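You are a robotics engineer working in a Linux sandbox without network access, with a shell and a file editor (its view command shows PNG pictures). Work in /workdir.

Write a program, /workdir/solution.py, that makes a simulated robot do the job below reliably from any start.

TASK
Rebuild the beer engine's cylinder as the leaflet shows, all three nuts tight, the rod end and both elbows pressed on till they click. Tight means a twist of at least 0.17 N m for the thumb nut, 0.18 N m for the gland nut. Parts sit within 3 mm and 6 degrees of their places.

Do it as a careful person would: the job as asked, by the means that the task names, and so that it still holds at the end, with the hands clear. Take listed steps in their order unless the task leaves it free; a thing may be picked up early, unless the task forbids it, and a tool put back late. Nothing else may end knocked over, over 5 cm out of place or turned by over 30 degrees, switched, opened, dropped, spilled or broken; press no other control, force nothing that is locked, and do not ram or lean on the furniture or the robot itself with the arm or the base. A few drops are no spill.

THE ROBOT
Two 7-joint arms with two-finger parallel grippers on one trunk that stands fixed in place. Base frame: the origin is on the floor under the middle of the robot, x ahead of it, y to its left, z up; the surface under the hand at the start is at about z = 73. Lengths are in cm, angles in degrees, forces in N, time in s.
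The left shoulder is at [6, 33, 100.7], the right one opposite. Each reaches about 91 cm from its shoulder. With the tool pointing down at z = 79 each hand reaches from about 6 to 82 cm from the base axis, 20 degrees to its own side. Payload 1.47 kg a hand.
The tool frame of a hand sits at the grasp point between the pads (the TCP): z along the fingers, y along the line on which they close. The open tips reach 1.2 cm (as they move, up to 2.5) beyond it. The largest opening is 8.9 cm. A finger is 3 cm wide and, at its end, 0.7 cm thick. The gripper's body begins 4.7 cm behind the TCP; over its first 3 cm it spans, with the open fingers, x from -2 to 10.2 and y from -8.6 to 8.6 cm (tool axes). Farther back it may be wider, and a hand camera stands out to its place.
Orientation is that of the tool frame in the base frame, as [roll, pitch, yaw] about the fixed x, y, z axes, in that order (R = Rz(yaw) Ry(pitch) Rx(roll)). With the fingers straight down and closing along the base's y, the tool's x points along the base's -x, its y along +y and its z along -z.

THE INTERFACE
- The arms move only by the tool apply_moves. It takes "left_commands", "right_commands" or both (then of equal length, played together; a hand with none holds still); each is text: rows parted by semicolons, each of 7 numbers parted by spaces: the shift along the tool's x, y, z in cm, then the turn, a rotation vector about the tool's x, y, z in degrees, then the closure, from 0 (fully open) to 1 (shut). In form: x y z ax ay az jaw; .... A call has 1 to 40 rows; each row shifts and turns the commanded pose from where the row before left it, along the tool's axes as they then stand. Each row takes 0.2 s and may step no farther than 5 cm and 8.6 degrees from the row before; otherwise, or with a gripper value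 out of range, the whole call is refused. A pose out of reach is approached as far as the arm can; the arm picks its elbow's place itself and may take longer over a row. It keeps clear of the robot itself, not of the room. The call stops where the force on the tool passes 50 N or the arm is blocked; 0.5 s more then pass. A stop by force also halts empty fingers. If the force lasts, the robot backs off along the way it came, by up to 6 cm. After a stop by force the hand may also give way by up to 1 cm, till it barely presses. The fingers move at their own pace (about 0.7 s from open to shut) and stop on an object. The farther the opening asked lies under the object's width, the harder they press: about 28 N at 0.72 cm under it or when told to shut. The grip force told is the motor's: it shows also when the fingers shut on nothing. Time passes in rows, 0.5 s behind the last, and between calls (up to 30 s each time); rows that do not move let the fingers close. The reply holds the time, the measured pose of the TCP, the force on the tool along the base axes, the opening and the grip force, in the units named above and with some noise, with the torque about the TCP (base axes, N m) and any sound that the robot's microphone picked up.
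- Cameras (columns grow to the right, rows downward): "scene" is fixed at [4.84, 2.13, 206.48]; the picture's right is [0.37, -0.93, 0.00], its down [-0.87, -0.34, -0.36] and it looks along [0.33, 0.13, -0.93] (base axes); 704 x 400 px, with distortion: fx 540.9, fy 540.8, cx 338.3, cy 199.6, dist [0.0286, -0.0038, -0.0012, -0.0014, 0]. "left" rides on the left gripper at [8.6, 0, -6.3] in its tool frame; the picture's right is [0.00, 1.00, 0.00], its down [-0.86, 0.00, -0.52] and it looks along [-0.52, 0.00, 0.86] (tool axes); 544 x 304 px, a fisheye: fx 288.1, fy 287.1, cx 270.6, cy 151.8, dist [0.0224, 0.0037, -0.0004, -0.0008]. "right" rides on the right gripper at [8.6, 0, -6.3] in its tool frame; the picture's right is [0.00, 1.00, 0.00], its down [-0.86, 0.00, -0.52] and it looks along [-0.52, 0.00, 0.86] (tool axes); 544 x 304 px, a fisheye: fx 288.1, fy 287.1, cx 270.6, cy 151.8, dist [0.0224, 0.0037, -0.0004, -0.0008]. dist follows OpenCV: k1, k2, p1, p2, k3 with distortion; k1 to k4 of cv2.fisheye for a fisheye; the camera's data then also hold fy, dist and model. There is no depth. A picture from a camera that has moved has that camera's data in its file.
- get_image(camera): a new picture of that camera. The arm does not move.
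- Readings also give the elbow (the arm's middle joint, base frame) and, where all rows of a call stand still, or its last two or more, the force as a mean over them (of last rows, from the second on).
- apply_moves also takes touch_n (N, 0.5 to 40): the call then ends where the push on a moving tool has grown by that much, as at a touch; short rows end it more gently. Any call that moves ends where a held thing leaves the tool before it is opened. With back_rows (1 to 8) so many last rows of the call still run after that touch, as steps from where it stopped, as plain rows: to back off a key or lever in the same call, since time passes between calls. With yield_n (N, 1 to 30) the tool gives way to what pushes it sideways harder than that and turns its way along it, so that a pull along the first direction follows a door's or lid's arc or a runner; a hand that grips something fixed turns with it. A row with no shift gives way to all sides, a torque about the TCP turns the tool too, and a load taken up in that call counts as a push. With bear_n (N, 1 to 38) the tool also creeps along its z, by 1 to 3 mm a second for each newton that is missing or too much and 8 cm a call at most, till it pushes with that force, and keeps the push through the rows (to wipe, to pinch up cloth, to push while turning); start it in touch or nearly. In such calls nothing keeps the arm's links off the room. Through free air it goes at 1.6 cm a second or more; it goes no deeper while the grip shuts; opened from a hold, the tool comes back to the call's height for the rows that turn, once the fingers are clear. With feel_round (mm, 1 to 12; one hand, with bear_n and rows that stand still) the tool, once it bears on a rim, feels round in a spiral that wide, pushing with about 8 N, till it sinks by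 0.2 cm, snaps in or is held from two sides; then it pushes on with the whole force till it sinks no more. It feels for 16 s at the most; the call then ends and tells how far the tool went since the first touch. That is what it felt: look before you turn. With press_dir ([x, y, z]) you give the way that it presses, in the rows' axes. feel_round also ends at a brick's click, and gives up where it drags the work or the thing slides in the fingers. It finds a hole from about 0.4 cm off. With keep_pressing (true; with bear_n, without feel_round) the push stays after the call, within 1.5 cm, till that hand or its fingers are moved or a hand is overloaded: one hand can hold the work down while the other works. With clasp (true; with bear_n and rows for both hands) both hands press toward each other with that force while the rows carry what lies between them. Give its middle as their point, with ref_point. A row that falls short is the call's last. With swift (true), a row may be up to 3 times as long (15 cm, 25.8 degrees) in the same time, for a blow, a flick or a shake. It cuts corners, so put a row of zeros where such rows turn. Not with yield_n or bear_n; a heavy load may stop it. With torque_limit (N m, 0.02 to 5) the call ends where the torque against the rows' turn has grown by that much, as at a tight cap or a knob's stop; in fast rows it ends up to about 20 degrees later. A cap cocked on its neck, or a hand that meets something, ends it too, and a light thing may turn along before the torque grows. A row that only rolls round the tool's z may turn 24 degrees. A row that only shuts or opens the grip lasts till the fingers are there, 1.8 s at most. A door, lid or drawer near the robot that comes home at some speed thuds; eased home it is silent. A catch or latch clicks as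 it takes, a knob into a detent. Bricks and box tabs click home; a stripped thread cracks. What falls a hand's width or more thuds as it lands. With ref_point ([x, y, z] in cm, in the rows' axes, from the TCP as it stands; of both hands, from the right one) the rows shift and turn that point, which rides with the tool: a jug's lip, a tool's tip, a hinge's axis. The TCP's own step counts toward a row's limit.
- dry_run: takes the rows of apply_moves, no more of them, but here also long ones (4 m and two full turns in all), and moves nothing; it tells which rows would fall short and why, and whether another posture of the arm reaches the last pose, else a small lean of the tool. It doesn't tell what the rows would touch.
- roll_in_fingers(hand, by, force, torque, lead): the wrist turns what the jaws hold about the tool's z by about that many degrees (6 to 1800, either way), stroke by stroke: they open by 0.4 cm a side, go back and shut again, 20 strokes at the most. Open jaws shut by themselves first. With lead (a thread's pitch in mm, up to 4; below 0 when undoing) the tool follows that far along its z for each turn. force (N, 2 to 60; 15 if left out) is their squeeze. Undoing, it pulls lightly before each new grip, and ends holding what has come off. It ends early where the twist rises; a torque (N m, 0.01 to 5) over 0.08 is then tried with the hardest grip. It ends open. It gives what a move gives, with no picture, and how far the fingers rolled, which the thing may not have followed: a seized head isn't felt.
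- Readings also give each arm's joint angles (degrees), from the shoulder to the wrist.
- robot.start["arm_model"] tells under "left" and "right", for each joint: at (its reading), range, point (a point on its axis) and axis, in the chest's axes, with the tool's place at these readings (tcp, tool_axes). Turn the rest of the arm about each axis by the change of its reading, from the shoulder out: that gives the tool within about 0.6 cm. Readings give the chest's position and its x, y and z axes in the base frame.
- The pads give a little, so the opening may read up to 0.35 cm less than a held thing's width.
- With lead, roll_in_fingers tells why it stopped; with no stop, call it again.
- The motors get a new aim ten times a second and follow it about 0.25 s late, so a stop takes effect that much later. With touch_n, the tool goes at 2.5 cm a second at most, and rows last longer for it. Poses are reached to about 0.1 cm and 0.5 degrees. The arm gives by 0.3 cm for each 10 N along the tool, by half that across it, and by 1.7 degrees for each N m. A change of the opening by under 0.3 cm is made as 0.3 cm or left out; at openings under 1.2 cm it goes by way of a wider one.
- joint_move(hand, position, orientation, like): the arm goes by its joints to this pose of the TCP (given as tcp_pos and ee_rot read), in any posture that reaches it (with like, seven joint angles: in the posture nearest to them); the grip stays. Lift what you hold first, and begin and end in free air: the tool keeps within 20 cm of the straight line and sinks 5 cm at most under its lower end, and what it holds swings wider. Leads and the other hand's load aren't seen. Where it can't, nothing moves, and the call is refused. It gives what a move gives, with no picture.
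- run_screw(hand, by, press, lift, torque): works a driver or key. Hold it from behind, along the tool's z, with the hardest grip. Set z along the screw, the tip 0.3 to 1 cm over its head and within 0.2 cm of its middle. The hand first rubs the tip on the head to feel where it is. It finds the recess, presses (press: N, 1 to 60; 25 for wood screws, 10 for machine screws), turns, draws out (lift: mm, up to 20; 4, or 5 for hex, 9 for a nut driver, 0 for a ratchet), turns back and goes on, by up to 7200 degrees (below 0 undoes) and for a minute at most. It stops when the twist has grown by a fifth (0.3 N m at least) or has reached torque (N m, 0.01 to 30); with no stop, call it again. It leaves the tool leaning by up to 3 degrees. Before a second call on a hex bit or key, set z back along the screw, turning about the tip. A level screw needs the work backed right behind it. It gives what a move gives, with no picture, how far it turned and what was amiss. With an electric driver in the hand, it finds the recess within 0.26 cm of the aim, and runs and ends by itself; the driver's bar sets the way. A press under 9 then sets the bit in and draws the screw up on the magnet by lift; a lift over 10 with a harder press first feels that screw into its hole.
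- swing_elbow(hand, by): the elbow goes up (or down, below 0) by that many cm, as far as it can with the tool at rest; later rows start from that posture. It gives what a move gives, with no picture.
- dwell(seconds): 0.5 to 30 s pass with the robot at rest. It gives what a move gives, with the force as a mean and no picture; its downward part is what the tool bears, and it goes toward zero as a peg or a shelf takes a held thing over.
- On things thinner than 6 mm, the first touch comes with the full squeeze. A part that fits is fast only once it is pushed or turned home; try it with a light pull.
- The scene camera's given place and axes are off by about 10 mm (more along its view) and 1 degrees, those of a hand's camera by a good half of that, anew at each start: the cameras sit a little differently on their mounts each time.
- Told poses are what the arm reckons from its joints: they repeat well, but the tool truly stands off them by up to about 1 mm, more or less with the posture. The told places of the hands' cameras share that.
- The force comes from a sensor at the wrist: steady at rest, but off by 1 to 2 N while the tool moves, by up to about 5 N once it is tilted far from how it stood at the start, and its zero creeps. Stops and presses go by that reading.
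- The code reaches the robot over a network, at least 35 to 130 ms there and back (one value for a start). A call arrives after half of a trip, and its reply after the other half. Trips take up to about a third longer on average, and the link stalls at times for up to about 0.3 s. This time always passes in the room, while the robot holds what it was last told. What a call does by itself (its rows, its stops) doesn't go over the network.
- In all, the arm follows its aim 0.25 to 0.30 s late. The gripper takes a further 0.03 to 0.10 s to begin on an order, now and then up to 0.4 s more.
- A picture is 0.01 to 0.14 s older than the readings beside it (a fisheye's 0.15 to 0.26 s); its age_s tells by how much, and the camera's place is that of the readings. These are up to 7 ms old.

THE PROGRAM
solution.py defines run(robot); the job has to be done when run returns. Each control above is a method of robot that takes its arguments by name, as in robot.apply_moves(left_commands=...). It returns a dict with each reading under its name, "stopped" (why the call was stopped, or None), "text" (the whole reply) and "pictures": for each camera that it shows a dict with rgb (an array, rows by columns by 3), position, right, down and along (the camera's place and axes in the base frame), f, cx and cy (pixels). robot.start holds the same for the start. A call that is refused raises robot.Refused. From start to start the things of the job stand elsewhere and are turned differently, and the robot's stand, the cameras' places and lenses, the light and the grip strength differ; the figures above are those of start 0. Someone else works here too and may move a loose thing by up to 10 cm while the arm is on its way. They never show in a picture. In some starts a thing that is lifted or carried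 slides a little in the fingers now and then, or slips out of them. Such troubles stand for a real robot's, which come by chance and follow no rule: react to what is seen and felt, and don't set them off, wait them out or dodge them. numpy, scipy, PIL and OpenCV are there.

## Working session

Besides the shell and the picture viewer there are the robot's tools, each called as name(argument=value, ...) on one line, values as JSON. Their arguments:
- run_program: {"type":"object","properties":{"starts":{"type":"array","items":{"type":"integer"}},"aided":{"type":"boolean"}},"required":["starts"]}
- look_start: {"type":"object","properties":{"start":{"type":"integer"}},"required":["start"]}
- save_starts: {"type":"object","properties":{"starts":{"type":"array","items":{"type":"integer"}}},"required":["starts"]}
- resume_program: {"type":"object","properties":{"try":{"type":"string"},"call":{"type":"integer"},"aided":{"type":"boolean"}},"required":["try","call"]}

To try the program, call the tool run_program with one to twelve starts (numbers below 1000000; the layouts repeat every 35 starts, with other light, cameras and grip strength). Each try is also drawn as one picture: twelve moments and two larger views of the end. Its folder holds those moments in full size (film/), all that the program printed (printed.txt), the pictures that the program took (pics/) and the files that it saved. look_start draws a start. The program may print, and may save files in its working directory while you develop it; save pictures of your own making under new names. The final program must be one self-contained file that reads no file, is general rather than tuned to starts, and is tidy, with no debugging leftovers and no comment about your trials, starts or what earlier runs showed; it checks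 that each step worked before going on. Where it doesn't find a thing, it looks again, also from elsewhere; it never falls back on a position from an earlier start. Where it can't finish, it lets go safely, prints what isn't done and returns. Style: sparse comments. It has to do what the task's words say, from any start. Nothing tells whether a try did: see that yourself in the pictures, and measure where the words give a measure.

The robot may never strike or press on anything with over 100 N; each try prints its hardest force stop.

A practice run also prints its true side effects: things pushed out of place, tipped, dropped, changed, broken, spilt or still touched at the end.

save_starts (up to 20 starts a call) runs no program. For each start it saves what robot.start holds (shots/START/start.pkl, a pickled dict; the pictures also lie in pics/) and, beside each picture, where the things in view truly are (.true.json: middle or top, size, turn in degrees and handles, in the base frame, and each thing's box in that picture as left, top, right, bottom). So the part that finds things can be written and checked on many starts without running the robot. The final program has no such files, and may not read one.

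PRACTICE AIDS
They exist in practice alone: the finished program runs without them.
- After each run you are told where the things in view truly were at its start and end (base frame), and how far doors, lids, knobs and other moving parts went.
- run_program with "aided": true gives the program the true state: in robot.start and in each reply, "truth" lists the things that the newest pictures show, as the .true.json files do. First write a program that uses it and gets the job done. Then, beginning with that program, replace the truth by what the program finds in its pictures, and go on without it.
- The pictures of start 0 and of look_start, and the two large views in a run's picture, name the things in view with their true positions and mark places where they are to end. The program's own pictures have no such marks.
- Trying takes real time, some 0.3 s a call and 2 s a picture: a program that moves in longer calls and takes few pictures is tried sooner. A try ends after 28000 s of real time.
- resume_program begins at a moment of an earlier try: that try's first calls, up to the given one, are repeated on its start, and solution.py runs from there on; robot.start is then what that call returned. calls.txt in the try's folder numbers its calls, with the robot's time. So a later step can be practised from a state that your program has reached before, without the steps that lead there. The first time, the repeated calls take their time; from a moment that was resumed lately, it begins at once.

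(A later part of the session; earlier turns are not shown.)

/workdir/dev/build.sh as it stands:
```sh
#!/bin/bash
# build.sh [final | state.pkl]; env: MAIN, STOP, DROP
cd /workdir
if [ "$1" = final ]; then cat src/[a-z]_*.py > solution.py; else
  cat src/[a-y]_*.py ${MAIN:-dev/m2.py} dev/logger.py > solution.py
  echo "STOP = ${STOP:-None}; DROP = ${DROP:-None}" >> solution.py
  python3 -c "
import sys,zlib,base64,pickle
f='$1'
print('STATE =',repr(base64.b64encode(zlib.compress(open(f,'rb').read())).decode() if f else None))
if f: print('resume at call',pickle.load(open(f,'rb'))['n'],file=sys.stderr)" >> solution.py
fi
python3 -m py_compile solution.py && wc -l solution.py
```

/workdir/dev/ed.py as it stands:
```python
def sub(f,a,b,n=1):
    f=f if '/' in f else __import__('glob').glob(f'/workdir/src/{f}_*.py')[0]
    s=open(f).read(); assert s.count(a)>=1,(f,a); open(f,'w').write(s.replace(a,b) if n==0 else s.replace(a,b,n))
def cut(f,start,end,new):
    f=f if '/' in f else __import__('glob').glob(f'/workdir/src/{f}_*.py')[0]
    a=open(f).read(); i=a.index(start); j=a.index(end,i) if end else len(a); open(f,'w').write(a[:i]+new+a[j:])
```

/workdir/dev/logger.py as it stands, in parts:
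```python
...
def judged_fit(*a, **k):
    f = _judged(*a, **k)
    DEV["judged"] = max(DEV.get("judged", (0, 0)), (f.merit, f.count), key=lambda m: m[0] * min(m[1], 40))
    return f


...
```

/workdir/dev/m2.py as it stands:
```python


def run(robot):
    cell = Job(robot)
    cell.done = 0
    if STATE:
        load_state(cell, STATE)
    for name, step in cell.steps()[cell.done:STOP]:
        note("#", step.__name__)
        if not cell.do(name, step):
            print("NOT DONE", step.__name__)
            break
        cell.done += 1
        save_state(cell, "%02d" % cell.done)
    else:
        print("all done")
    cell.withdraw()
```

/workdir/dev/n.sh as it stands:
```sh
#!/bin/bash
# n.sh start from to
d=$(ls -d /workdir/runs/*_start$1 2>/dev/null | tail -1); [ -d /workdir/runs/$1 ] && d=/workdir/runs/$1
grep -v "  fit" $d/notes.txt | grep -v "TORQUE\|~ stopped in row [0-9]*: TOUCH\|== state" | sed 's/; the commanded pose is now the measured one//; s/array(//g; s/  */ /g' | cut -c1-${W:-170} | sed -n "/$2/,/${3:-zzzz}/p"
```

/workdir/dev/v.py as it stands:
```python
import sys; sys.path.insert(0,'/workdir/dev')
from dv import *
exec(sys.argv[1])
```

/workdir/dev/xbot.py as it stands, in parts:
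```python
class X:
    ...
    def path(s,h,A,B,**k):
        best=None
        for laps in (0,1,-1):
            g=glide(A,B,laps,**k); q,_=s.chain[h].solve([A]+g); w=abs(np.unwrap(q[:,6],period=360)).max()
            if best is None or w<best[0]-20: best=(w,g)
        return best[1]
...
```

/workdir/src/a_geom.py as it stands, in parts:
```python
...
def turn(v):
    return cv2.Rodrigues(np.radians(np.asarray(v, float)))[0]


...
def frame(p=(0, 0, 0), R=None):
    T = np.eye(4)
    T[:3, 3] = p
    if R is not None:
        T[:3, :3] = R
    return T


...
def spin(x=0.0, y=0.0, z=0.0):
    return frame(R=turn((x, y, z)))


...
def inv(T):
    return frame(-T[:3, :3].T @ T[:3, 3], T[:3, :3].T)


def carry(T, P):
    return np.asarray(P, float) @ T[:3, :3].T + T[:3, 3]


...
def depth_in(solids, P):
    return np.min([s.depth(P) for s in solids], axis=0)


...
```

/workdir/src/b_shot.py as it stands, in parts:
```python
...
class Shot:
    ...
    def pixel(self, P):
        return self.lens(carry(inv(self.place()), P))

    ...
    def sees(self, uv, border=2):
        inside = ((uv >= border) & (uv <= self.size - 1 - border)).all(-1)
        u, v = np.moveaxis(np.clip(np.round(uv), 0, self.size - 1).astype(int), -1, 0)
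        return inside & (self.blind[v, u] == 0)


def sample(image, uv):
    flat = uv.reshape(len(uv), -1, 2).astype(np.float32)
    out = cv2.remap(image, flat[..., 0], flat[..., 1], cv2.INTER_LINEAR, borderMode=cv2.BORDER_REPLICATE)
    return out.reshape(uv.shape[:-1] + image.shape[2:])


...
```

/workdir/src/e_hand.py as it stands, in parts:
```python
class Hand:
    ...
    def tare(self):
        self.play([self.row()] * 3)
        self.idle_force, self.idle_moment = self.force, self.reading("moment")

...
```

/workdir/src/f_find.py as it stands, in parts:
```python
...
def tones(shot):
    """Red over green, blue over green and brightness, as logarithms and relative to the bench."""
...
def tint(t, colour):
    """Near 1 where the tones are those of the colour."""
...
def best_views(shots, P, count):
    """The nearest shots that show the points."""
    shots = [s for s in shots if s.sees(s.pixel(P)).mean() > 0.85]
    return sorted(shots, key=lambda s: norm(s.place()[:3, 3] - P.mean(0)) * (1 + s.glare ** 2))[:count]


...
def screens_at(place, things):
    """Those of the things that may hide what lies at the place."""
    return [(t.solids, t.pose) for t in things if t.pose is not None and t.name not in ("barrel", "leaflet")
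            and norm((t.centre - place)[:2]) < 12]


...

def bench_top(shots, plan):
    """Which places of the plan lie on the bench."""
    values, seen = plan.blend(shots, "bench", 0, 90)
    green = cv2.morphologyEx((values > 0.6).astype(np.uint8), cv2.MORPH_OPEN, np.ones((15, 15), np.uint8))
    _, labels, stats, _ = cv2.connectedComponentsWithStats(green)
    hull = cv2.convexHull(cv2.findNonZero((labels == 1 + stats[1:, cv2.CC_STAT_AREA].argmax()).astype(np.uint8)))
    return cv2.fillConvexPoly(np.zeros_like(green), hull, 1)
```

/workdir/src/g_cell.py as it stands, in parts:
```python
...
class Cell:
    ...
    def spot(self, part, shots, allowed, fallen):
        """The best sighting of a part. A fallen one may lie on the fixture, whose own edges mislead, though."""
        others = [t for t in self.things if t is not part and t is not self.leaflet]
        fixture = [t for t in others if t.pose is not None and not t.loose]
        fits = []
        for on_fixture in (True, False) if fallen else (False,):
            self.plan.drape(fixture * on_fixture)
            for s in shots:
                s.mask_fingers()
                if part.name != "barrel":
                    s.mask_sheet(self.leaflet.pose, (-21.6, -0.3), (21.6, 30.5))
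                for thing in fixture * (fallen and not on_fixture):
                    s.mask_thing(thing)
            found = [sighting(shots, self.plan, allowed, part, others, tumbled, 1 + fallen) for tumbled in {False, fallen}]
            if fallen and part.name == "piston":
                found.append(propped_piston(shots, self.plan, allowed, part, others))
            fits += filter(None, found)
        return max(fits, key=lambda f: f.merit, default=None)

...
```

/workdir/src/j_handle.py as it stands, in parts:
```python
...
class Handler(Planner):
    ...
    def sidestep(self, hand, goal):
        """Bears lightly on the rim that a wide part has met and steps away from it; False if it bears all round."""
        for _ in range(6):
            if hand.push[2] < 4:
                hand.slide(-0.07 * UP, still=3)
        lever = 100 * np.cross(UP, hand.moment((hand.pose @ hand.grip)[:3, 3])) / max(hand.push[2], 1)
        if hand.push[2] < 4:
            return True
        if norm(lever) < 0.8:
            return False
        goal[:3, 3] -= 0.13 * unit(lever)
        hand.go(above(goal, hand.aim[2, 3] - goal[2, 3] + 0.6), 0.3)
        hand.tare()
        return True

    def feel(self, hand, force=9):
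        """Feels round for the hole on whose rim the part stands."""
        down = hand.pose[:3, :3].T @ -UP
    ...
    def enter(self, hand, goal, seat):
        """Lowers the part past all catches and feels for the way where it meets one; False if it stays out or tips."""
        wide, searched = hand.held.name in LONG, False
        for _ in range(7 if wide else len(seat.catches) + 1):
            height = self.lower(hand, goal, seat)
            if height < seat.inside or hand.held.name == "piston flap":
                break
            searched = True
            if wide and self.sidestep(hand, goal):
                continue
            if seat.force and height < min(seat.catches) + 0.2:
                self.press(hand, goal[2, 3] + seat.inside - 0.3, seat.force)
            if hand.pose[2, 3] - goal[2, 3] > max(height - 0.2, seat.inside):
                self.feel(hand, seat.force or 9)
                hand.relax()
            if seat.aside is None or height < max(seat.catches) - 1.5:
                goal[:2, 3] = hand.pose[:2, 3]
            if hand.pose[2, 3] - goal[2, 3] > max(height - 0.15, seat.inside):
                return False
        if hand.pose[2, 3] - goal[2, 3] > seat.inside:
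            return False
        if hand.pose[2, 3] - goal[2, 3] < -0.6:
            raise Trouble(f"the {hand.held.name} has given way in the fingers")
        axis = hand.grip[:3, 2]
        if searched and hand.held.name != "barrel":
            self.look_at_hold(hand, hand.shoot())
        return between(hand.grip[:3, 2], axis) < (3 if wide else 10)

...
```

View /tmp/m.png

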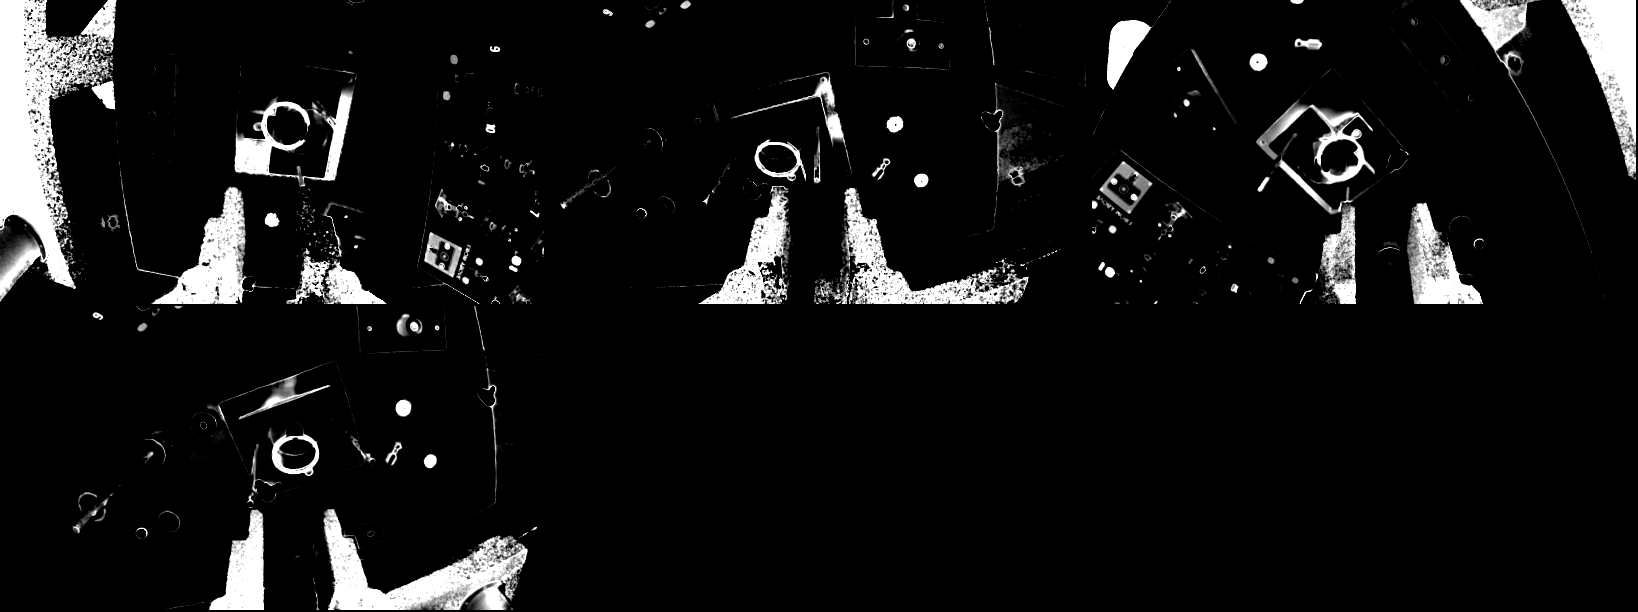

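```bash
cd /workdir && sed -n 49,51p src/b_shot.py; sed -n 89,99p src/b_shot.py; cat > /tmp/e1.py <<'EOF'
import sys; sys.path.insert(0,'dev')
from ed import *
sub('f', '''def bench_top(shots, plan):''', '''def propped_seal(shots, base, thing, others):
    """Finds a seal at any height and slope on the fixture, as a ring in the space that is dark from all sides."""
    cell, views = 0.3, best_views(shots, base[None, :3, 3], 8)
    if len(views) < 3:
        return None
    ticks = np.arange(-14, 14, cell)
    P = carry(base, np.stack(np.meshgrid(ticks, ticks, np.arange(-2.7, 21, cell), indexing="ij"), -1))
    dark = seen = 0
    for s in views:
        uv = s.pixel(P.reshape(len(P), -1, 3))
        thin = cv2.morphologyEx(tint(tones(s), "black"), cv2.MORPH_TOPHAT, np.ones((17, 17), np.uint8))
        dark, seen = dark + sample(thin, uv) * s.sees(uv), seen + s.sees(uv)
    dark = (dark / np.maximum(seen, 3)).reshape(P.shape[:3]).astype(np.float32)
    for twin in (t for t in others if t.name == thing.name and t.pose is not None):
        dark[depth_in(twin.solids, carry(inv(twin.pose), P)) < 0.4] = 0
    circle, guesses = np.array([turn((0, 0, a))[:, 0] * 2.71 / cell for a in range(0, 360, 18)]), []
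    for tilt in range(0, 81, 10):
        for yaw in np.linspace(0, 360, 1 + round(30 * math.sin(math.radians(tilt))), endpoint=False):
            T = spin(z=yaw) @ spin(y=tilt)
            score = sum(dark[i:i - 20, j:j - 20, k:k - 20] for i, j, k in 10 + carry(T, circle).round().astype(int))
            place = P[tuple(10 + np.array(np.unravel_index(score.argmax(), score.shape)))]
            guesses.append((score.max(), frame(place, base[:3, :3]) @ T @ frame(-thing.middle)))
    guesses.sort(key=lambda g: -g[0])
    fits = [judged_fit(views, thing, T, (0.3, 0.3, 6, 6), screens=screens_at(T[:3, 3], others)) for _, T in guesses[:6]]
    return max(fits, key=lambda f: f.merit)


def bench_top(shots, plan):''')
sub('g', '''            fits += filter(None, found)
''', '''            if on_fixture and part.name == "barrel seal":
                found.append(propped_seal(shots, self.base.pose, part, others))
            fits += filter(None, found)
''')
EOF
python3 /tmp/e1.py; bash dev/build.sh; python3 dev/v.py "
import time
c,S=cell_of('038_start1019','03')
p=[p for p in c.parts if p.name=='barrel seal']
print([x.centre for x in p])
p=c.loose('barrel seal'); p.pose=None
for lo,hi in ((103,135),(135,170),(170,200)):
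    shots=[S[k] for k in sorted(S) if lo<k<hi]
    t=time.time(); f=propped_seal(shots,c.base.pose,p,[t for t in c.things if t is not p and t is not c.leaflet])
    if f: print(len(shots),time.time()-t,f.merit,f.count,carry(inv(c.base.pose)@f.pose,p.middle),between(f.pose[:3,2],UP))
"
```

```text
    def pixel(self, P):
        return self.lens(carry(inv(self.place()), P))

    def sees(self, uv, border=2):
        inside = ((uv >= border) & (uv <= self.size - 1 - border)).all(-1)
        u, v = np.moveaxis(np.clip(np.round(uv), 0, self.size - 1).astype(int), -1, 0)
        return inside & (self.blind[v, u] == 0)


def sample(image, uv):
    flat = uv.reshape(len(uv), -1, 2).astype(np.float32)
    out = cv2.remap(image, flat[..., 0], flat[..., 1], cv2.INTER_LINEAR, borderMode=cv2.BORDER_REPLICATE)
    return out.reshape(uv.shape[:-1] + image.shape[2:])

3183 solution.py
[array([47.539, 11.276, 73.31 ]), array([60.042, 32.843, 73.311])]
8 2.154564380645752 0.7461277297120197 1045 [-2.471  0.845  4.256] 16.62760966275507
12 1.9270966053009033 0.6716198112321763 766 [-2.428  0.862  4.281] 16.361653868452283
12 1.9967095851898193 0.6837206266687026 877 [-2.417  0.884  4.315] 16.398232176762793
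```

```bash
cd /workdir && W=200 dev/n.sh 038_start1023 "# inlet_elbow" | head -22; for d in runs/038_* runs/035_* runs/034_*; do k=$(basename $d); for s in inlet outlet; do W=120 dev/n.sh $k "# ${s}_elbow" | grep "move\|hold\|lower" | head -3 | sed 's/\[[0-9]*\] //; s/elbow//; s/move //' | tr '\n' '|' | cut -c1-170 | sed "s/^/${k#*start} /"; echo; done; done | grep -v '^$' | sed 's/\(lower [0-9.-]*\) \[[^]]*\]/\1/' | head -70
```

```text
[625] # inlet_elbow
[625] aside inlet elbow ('left', 'lean 12 w3.3 g4.4 c0.1 s8.3') (7.1,7.4,-0.6-2.4 y58 t98)
[625] move inlet elbow left p84 w3.3 s8.3 via [-11.8 -25.8 0.9]
[633] ~ left hand out of reach, approached as far as the arm can: row 3 (row 3: the arm is stretched; short by 1.1 cm and 0.0 degrees)
[633] close False 4.4 0.0 
[633] aside inlet elbow ('left', 'lean 12 w3.3 g4.4 c0.1 s7.6') (7.1,7.4,-0.6-2.4 y58 t98)
[633] move inlet elbow left p87 w3.3 s7.6 via [-11.8 -25.8 0.9]
[641] close True 3.25 27.1 err [-0.03 -0.01 -0.01] tilt 98/99
[644] hold err [0.01 0.02 0.03] tilt 89/90
[648] lower 0.03 [-0.12 -0.01 0.39] err [-0. 0.02 0.05] tilt 90/90
[650] move inlet elbow right p55 w3.3 s5.1 via [-19.9 -0. 1.1]
[663] close True 3.32 22.5 err [ 0.08 -0.08 -0.01] tilt 90/90
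[666] hold err [-0.05 -0.08 0.02] tilt 1/0
[669] lower 0.96 [ 0.02 -0.12 0.32] err [ 0.08 -0.12 0.02] tilt 0/0
[670] ~ the right tool went since the first touch: [-0.13, -0.23, -0.03]
[670] feel [40.24 9.65 77.8 ] [-0.02 0.71 7.53] err [ 0.06 -0.01 0.06] tilt 9/1
[678] lower 0.34 [2.52 1.38 0.12] err [ 0.07 -0.01 0.06] tilt 8/0
[679] hold err [ 0.08 -0.17 0.31] tilt 8/13
[681] hold err [ 0.04 -0.23 0.33] tilt 8/13
[683] hold err [ 0.08 -0.12 0.41] tilt 5/0
[688] lower 0.57 [-0.05 0.06 0.28] err [ 0.08 -0.16 0.41] tilt 5/0
[690] ~ heard: thud
1023 inlet  left p84 w3.3 s8.3 via [-11.8 -25.8 0.9]|inlet  left p87 w3.3 s7.6 via [-11.8 -25.8 0.9]|hold err [0.01 0.02 0.03] tilt 89/90|
1024 inlet  left p62 w3.3 s4.9 via [-20. 0. 1.1]|hold err [ 0.02 -0.03 0.05] tilt 0/0|lower 0.45 err [-0.01 0.07 -0.05] tilt 1/0|
1024 outlet  left p55 w3.3 s5.7 via [-20. -6. 1.1]|hold err [ 0.02 -0.05 -0.08] tilt 0/0|lower 0.47 err [-0.03 0.03 -0.03] tilt 0/0|
1025 inlet  left p62 w3.3 s4.9 via [-20. -0. 1.1]|hold err [0.2 0.07 0.14] tilt 1/0|lower 0.74 err [0.21 0.02 0.2 ] tilt 1/0|
1025 outlet  left p62 w3.3 s5.9 via [-20. -6. 1.1]|hold err [ 0.15 -0.1 0.02] tilt 2/0|lower 0.51 err [ 0.16 -0.06 -0.06] tilt 1/0|
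1039 inlet  right p70 w3.3 s4.5 via [-20. -0. 1.1]|hold err [ 0.06 -0.06 0.06] tilt 1/0|lower 0.38 err [ 0. -0.05 0.01] tilt 1/0|
1039 outlet  right p55 w3.3 s6.0 via [-19.9 6. 1.1]|hold err [-0.01 -0.06 0.05] tilt 0/0|lower 0.45 err [-0.02 -0.07 0.05] tilt 0/0|
1046 inlet  left p62 w3.3 s5.1 via [-19.9 -0. 1.1]|hold err [0.03 0.04 0.17] tilt 1/0|lower 0.45 err [ 0.05 -0.04 0.15] tilt 1/0|
1046 outlet  left p62 w3.3 s5.8 via [-19.9 6. 1.1]|hold err [ 0.04 -0.03 0.07] tilt 1/0|lower 0.87 err [-0.06 -0.1 0.11] tilt 0/0|
1047 inlet  left p55 w3.3 s1.4 via [-20. -0. 1.1]|hold err [ 0.02 -0.01 0.1 ] tilt 0/0|lower 0.48 err [0.03 0.04 0.03] tilt 1/0|
1047 outlet  left p-48 w3.3 s5.2 via [-20. -6. 1.1]|hold err [ 0.01 -0.01 -0.14] tilt 1/0|lower 0.51 err [ 0.02 -0.02 -0.09] tilt 2/0|
1048 inlet  left p90 w0.9 s6.9 via [-2.2 15.8 0.9]|inlet  left p81 w0.9 s7.5 via [-5.6 15.3 0.9]|inlet  left p83 w3.3 s9.0 via [-5.6 15.3 0.9]|
1048 outlet  left p62 w3.3 s6.1 via [-20. -6. 1.1]|hold err [-0.1 0.03 0.05] tilt 1/0|lower 0.89 err [-0.15 -0.02 0.05] tilt 1/0|
1049 inlet  left p89 w3.3 s9.1 via [ 3.8 -20.2 0.9]|hold err [0.08 0.01 0.07] tilt 89/90|lower -0.04 err [0.1 0.05 0.1 ] tilt 89/90|
1049 outlet  right p62 w3.3 s6.0 via [-20. 6. 1.1]|hold err [ 0.04 -0.04 0.03] tilt 1/0|lower 0.43 err [-0.03 0.04 -0.06] tilt 1/0|
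1015 inlet  right p55 w3.3 s4.8 via [-19.9 0. 1.1]|hold err [0.04 0.02 0.1 ] tilt 2/0|lower 0.43 err [ 0.03 -0.01 0.08] tilt 2/0|
1015 outlet  right p-48 w3.3 s5.9 via [-19.9 -6. 1.1]|hold err [ 0.03 0.02 -0.02] tilt 0/0|lower 0.46 err [ 0.04 0.01 -0.05] tilt 0/0|
1016 inlet  right p55 w3.3 s5.0 via [-19.9 0.1 1.1]|hold err [ 0.01 -0. -0.02] tilt 1/0|lower 0.41 err [ 0.05 0.03 -0.02] tilt 1/0|
1016 outlet  left p55 w3.3 s5.8 via [-19.9 -5.9 1.1]|hold err [-0.01 -0.02 0.03] tilt 1/0|lower 0.39 err [-0.06 -0. 0.02] tilt 0/0|
1017 inlet  right p55 w3.3 s4.3 via [-20. 0. 1.1]|hold err [-0.08 -0.02 0.06] tilt 1/0|lower 0.49 err [-0.01 -0.05 0.09] tilt 1/0|
1017 outlet  right p55 w3.3 s5.7 via [-20. 6. 1.1]|hold err [-0.03 -0.09 0.08] tilt 0/0|lower 0.45 err [-0.04 -0.01 0.04] tilt 0/0|
1027 inlet  right p-48 w3.3 s5.0 via [-20. -0. 1.1]|hold err [-0.02 0.03 -0.05] tilt 0/0|lower 0.37 err [ 0.06 -0. -0.05] tilt 1/0|
1027 outlet  right p55 w3.3 s5.7 via [-20. 6. 1.1]|hold err [-0. -0.01 0.07] tilt 1/0|lower 0.48 err [0.05 0.02 0.03] tilt 1/0|
1030 inlet  right p55 w3.3 s5.1 via [-19.9 0.1 1.1]|hold err [ 0.03 -0.03 0.04] tilt 1/0|lower 0.47 err [0.02 0.04 0.02] tilt 0/0|
1030 outlet  right p90 w3.3 s9.7 via [-11.3 -21.6 0.9]|hold err [ 0.04 -0.02 0. ] tilt 90/90|lower 0.05 err [ 0.01 -0.02 0.05] tilt 90/90|
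1035 inlet  left p55 w3.3 s5.2 via [-20. -0. 1.1]|hold err [ 0.07 0.06 -0.08] tilt 1/0|lower 0.46 err [0.05 0.01 0.03] tilt 1/0|
1035 outlet  left p62 w3.3 s6.0 via [-20. -6. 1.1]|hold err [ 0.09 0.13 -0.08] tilt 0/0|lower 0.46 err [0.16 0.15 0.02] tilt 0/0|
1037 inlet  left p55 w3.3 s4.8 via [-19.9 0. 1.1]|hold err [ 0.01 -0.02 0.1 ] tilt 1/0|lower 0.44 err [-0.06 0.01 0.12] tilt 1/0|
1037 outlet  right p62 w3.3 s5.9 via [-19.9 6. 1.1]|hold err [ 0.1 -0.02 0.1 ] tilt 0/0|lower 0.49 err [ 0.14 -0.08 0.09] tilt 0/0|
1038 inlet  right p55 w3.3 s5.0 via [-20. 0. 1.1]|hold err [-0.08 0.11 0.02] tilt 1/0|lower 0.41 err [-0.09 0.05 0.01] tilt 0/0|
1038 outlet  right p62 w3.3 s5.9 via [-20. 6. 1.1]|outlet  left p55 w3.3 s5.7 via [-20. -6. 1.1]|hold err [-0.02 0. 0.04] tilt 1/0|
1040 inlet  left p90 w3.3 s8.5 via [ -6.9 -18.5 0.9]|hold err [ 0.01 -0.01 0.06] tilt 90/90|lower -0.02 err [-0.02 0.04 0.01] tilt 90/90|
1040 outlet  left p90 w3.3 s9.5 via [-0.9 21.5 0.9]|hold err [ 0.03 -0.02 0.03] tilt 89/90|lower -0.01 err [ 0. -0.08 -0.03] tilt 90/90|
1042 inlet  right p55 w3.3 s5.1 via [-20. -0. 1.1]|hold err [-0.01 -0.17 0.07] tilt 0/0|lower 0.48 err [ 0.06 -0.14 0.05] tilt 0/0|
1042 outlet  right p90 w3.3 s3.8 via [-10.6 -18.5 0.9]|hold err [-0.11 -0.02 -0.16] tilt 91/90|hold err [-0.06 -0.03 -0.16] tilt 91/90|
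1044 inlet  right p55 w3.3 s4.8 via [-20. 0. 1.1]|hold err [-0.09 0.11 0. ] tilt 1/0|lower 0.35 err [-0.09 0.12 0.03] tilt 1/0|
1044 outlet  left p55 w3.3 s5.6 via [-20. -6. 1.1]|hold err [0.02 0.02 0.09] tilt 1/0|lower 0.44 err [-0.05 -0.01 0.07] tilt 1/0|
11 inlet  right p55 w3.3 s5.0 via [-20. 0. 1.1]|hold err [-0.04 0. 0.02] tilt 1/0|lower 0.47 err [ 0.02 -0.03 0.01] tilt 1/0|
11 outlet  right p55 w3.3 s6.1 via [-20. -6. 1.1]|hold err [-0.04 -0.06 0.05] tilt 1/0|lower 0.35 err [ 0.04 -0.07 0.14] tilt 1/0|
13 inlet  left p90 w3.3 s3.7 via [ -8.8 -14.8 0.8]|hold err [ 0.05 -0.02 -0. ] tilt 90/89|lower -0.01 err [ 0.05 -0.02 0.01] tilt 90/90|
13 outlet  right p55 w3.3 s6.1 via [-20. -6. 1.1]|hold err [-0.02 0.04 -0.14] tilt 1/0|lower 0.50 err [-0.06 0.04 -0.05] tilt 1/0|
14 inlet  right p55 w3.3 s5.0 via [-20. 0. 1.1]|hold err [-0.03 0.03 0.03] tilt 1/0|lower 0.42 err [-0.02 -0.02 0.07] tilt 1/0|
14 outlet  right p62 w3.3 s6.0 via [-20. 6. 1.1]|hold err [ 0.03 -0.06 0.12] tilt 1/0|lower 0.41 err [-0.02 -0.03 0.08] tilt 1/0|
16 inlet  right p55 w3.3 s4.5 via [-20. -0. 1.1]|hold err [0.09 0.01 0.07] tilt 1/0|lower 0.44 err [ 0.1 -0.07 0.04] tilt 1/0|
16 outlet  left p55 w3.3 s6.1 via [-20. -6. 1.1]|hold err [-0. 0.03 -0.21] tilt 1/1|lower 0.53 err [-0.02 0.09 -0.27] tilt 1/0|
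17 inlet  left p89 w3.3 s9.2 via [ -6.5 -27.1 0.9]|hold err [ 0.05 -0.01 0.06] tilt 90/91|lower -0.05 err [ 0.05 -0.11 0.02] tilt 89/90|
17 outlet  right p90 w3.3 s9.1 via [ -9.6 -26.7 0.9]|hold err [-0.04 0.02 0.03] tilt 90/90|lower 0.02 err [-0.04 0. -0.04] tilt 90/90|
18 inlet  right p55 w3.3 s4.7 via [-20. 0. 1.1]|hold err [ 0.1 -0.09 0.15] tilt 0/0|lower 0.46 err [ 0.1 -0.07 0.06] tilt 0/0|
18 outlet  left p90 w3.3 s9.4 via [-19.1 -21.5 0.9]|hold err [-0.08 -0.02 -0.03] tilt 91/90|lower 0.21 err [-0.04 -0.05 -0.03] tilt 91/90|
19 inlet  left p102 w3.3 s8.8 via [-5.8 21.8 0.9]|hold err [0.02 0.08 0.07] tilt 90/90|lower -0.02 err [-0.02 0.1 -0. ] tilt 90/90|
19 outlet  left p55 w3.3 s6.2 via [-20. -6. 1.1]|hold err [0.02 0.08 0.07] tilt 0/0|lower 0.53 err [-0.01 0.1 -0.03] tilt 0/0|
21 inlet  right p55 w3.3 s4.9 via [-20. -0. 1.1]|hold err [ 0.12 0. -0.13] tilt 0/0|lower 0.47 err [ 0.1 0.01 -0.06] tilt 0/0|
21 outlet  left p90 w3.3 s9.8 via [-11.3 -21.6 0.9]|hold err [ 0.03 -0.13 0.04] tilt 89/90|lower 0.00 err [ 0.03 -0.13 0.09] tilt 89/90|
22 inlet  left p55 w3.3 s4.6 via [-20. 0. 1.1]|hold err [-0.04 0.05 -0.08] tilt 1/1|lower 0.48 err [-0.01 -0.04 -0.05] tilt 1/0|
22 outlet  left p55 w3.3 s5.5 via [-20. -6. 1.1]|outlet  left p55 w3.3 s5.4 via [-20. -6. 1.1]|hold err [-0.02 -0.02 -0.01] tilt 0/0|
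5 inlet  left p62 w3.3 s5.1 via [-20. 0. 1.1]|hold err [0.02 0.04 0.02] tilt 1/0|lower 0.48 err [-0.05 -0. 0.01] tilt 1/0|
5 outlet  left p91 w3.3 s10.3 via [-15.6 19.3 0.9]|outlet  left p90 w3.3 s9.7 via [-14.2 18.2 0.9]|hold err [-0.01 -0.04 0.02] tilt 90/90|
6 inlet  left p55 w3.3 s5.0 via [-20. -0.1 1.1]|inlet  left p55 w3.3 s5.0 via [-20. -0.1 1.1]|hold err [-0.01 0.04 0.18] tilt 0/0|
6 outlet  right p55 w3.3 s6.3 via [-20. -6.1 1.1]|hold err [-0.07 -0.02 -0.03] tilt 1/0|lower 0.47 err [-0. -0.03 0.02] tilt 1/0|
7 inlet  left p91 w3.3 s9.1 via [-5.3 18.4 0.9]|hold err [ 0.07 -0. 0.06] tilt 90/90|lower 0.03 err [ 0.07 -0.06 0.07] tilt 90/90|
7 outlet  left p-48 w3.3 s5.9 via [-20. -6. 1.1]|hold err [ 0.04 -0.1 0.02] tilt 1/0|lower 0.38 err [ 0.03 -0.11 -0.01] tilt 1/0|
```

```bash
cd /workdir && cat > /tmp/e1.py <<'EOF'
import sys; sys.path.insert(0,'dev')
from ed import *
sub('j', '''            hand.tare()
            if self.enter(hand, goal, seat):''', '''            hand.tare()
            if seat.host is self.block and seat.catches:
                # A slide along the line of sight is unsure, so the stem goes in as deep as the fingers allow.
                goal[2, 3] -= np.clip((goal - end @ hand.way.pose)[2, 3], 0, 0.55)
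            if self.enter(hand, goal, seat):''')
sub('j', "< (3 if wide else 10)", "< (3 if wide else 20 if seat.host is self.block else 10)")
EOF
python3 /tmp/e1.py; STOP=5 bash dev/build.sh runs/038_start1019/state_03.pkl
```

```text
3186 solution.pyresume at call 79
```

resume_program(try="038_start1019", call=79, aided=true)

```text
start 1019: the program ran to its end; ended at 369 s after 119 calls; force stops 0; side effects: none; picture: runs/041_start1019/film.png
truly, at the start (base frame, cm): inlet valve middle [48.8, -31.8, 74.4], turned 110.0 degrees; barrel seal middle [47.5, 11.3, 73.3], turned -67.0 degrees; barrel seal middle [60.0, 32.8, 73.3], turned -138.0 degrees; cylinder barrel middle [49.0, 37.6, 78.9], turned 39.0 degrees; piston middle [64.7, 16.0, 83.5], turned -22.0 degrees; piston flap middle [53.1, 20.4, 73.4], turned -9.0 degrees; top end middle [70.1, -21.6, 75.2], turned 77.0 degrees; rod seal middle [52.6, 26.3, 73.5], turned 135.0 degrees; thumb nut middle [49.0, -20.8, 73.9], turned 12.0 degrees; thumb nut middle [58.4, -18.0, 73.9], turned -140.0 degrees; gland nut middle [65.4, 7.7, 74.0], turned 80.0 degrees; rod end middle [52.3, -15.4, 73.9], turned -47.0 degrees; inlet elbow middle [56.1, -33.6, 73.7], turned -49.0 degrees; outlet elbow middle [54.0, 3.0, 74.3], turned -78.0 degrees
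truly, at the end (base frame, cm): inlet valve middle [60.8, -3.0, 76.3], turned 169.0 degrees; barrel seal middle [60.8, -3.0, 76.6], turned -71.0 degrees; barrel seal middle [60.0, 32.8, 73.3], turned -138.0 degrees; cylinder barrel middle [60.8, -2.9, 82.2], turned -22.0 degrees; piston middle [64.7, 16.0, 83.5], turned -22.0 degrees; piston flap middle [53.1, 20.4, 73.4], turned -9.0 degrees; top end middle [70.1, -21.6, 75.2], turned 77.0 degrees; rod seal middle [52.6, 26.3, 73.5], turned 135.0 degrees; thumb nut middle [49.0, -20.8, 73.9], turned 12.0 degrees; thumb nut middle [58.4, -18.0, 73.9], turned -140.0 degrees; gland nut middle [65.4, 7.7, 74.0], turned 80.0 degrees; rod end middle [52.3, -15.4, 73.9], turned -47.0 degrees; inlet elbow middle [56.1, -33.6, 73.7], turned -49.0 degrees; outlet elbow middle [54.0, 3.0, 74.3], turned -78.0 degrees
lower_seal: the barrel seal has left the fingers
all done
real 218 cpu 22
```

```bash
cd /workdir && W=170 dev/n.sh 041_start1019 "# lower_seal" "# barrel" | head -24; STOP=11 bash dev/build.sh runs/038_start1018/state_10.pkl
```

```text
[79] # lower_seal
[79] move barrel seal left p0 w0.9 s3.3 
[90] close True 0.88 28.1 err [ 0.03 -0.03 0.09] tilt 0/0
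[92] ~ stopped in row 19: the held thing left the tool
[92] trouble the barrel seal has left the fingers
[92] !! lower_seal: the barrel seal has left the fingers
[101] seated barrel seal (-1.0,1.4,3.6-4.3 y-88 t0) saw None merit 0.26 n 499
[101] trouble the barrel seal is not on its seat
[131] sought [('barrel seal', [-1. , 1.4, 3.8]), 0, '(-1.0,1.4,3.6-4.3 y-88 t0)')] merit 0.82 n 698
[131] move barrel seal left p0 w0.9 s2.3 
[139] close True 0.96 27.5 err [-0.03 0.04 0.1 ] tilt 0/1
[143] hold err [-0.04 -0.02 -0.01] tilt 1/0
[146] lower 0.63 [-0.39 0.43 -0.01] err [-0.03 0.06 -0.04] tilt 1/0
[150] seated barrel seal (0.1,0.1,3.1-4.6 y-72 t6) saw ([0.01, 0.04, 0.39]), 'tilt 2 yaw 0.0') merit 0.56 n 189
[162] press True 0.09:4 0.01:7 -0.00:11 -0.00:15 0.01:3 0.01:2 
[167] seated barrel seal (0.1,-0.0,3.2-3.9 y-71 t0) saw ([-0.01, -0.01, -0.02]), 'tilt 0 yaw 0.0') merit 0.82 n 235
[167] # barrel
3186 solution.pyresume at call 388
```

resume_program(try="038_start1018", call=388, aided=true)

```text
start 1018: the program ran to its end; ended at 944 s after 140 calls; force stops 0; side effects: none; picture: runs/042_start1018/film.png
truly, at the start (base frame, cm): inlet valve middle [47.4, -0.5, 75.0], turned 146.0 degrees; barrel seal middle [47.5, 8.5, 73.3], turned -67.0 degrees; barrel seal middle [38.1, 25.1, 73.3], turned 81.0 degrees; cylinder barrel middle [62.2, 28.1, 78.9], turned 26.0 degrees; piston middle [63.7, -2.4, 83.5], turned -145.0 degrees; piston flap middle [29.8, 5.4, 73.4], turned 6.0 degrees; top end middle [58.1, -26.2, 75.2], turned -110.0 degrees; rod seal middle [65.6, 8.1, 73.5], turned 85.0 degrees; thumb nut middle [60.6, -13.5, 73.9], turned -75.0 degrees; thumb nut middle [38.5, -19.5, 73.9], turned 151.0 degrees; gland nut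 middle [39.7, -26.9, 74.0], turned 27.0 degrees; rod end middle [40.8, -35.5, 73.9], turned -149.0 degrees; inlet elbow middle [45.8, -19.7, 73.7], turned 33.0 degrees; outlet elbow middle [27.1, 5.7, 74.2], turned 170.0 degrees
truly, at the end (base frame, cm): barrel seal middle [50.8, -8.0, 76.6], turned -115.0 degrees; cylinder barrel middle [50.9, -7.9, 82.2], turned -47.0 degrees; piston middle [50.8, -8.0, 86.7], turned -144.0 degrees; top end middle [49.4, -8.1, 90.3], turned -89.0 degrees; rod seal middle [65.6, 8.1, 73.5], turned 85.0 degrees; thumb nut middle [50.8, -3.0, 90.5], turned -37.0 degrees; thumb nut middle [50.8, -13.0, 90.4], turned 94.0 degrees; gland nut middle [39.7, -26.9, 74.0], turned 27.0 degrees; rod end middle [40.8, -35.5, 73.9], turned -149.0 degrees; inlet elbow middle [45.8, -19.7, 73.7], turned 33.0 degrees; outlet elbow middle [34.8, 13.9, 73.7], turned 121.0 degrees
all done
real 326 cpu 9
```

```bash
cd /workdir && W=170 dev/n.sh 042_start1018 "# second" | head -12; rm -rf dev/keep/v37; cp -r src dev/keep/v37; bash dev/build.sh; df -h /workdir | tail -1; du -sh runs
```

```text
[388] # second_nut
[388] move thumb nut left p0 w2.4 s4.2 
[420] sought [('thumb nut', [-12.3, -11.6, 0.9]), 0, '(-12.3,-11.5,0.0-1.8 y151 t0)')] merit 0.81 n 236
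[420] move thumb nut left p0 w2.4 s4.2 
[431] close True 2.47 24.3 err [0.08 0.06 0.01] tilt 0/0
[434] hold err [-0.01 0. 0.01] tilt 0/0
[437] lower 0.07 [0.43 0.41 0.51] err [0. 0.01 0.01] tilt 0/0
[450] wind False 408 twist -0.02 err [-0. 0. 0.03] tilt 0/0
[452] caught True
[513] strain 2198 0.14/0.25 (-0.1,-4.9,16.5-18.3 y116 t0)
[524] strain 2245 0.25/0.25 (-0.1,-4.9,16.5-18.3 y93 t0)
[524] wind True 2245 twist 0.25 err [-0.01 -0.08 -0.02] tilt 0/0
3186 solution.py
/dev/vda        252G   11G   71G  13% /
8.1G	runs
```

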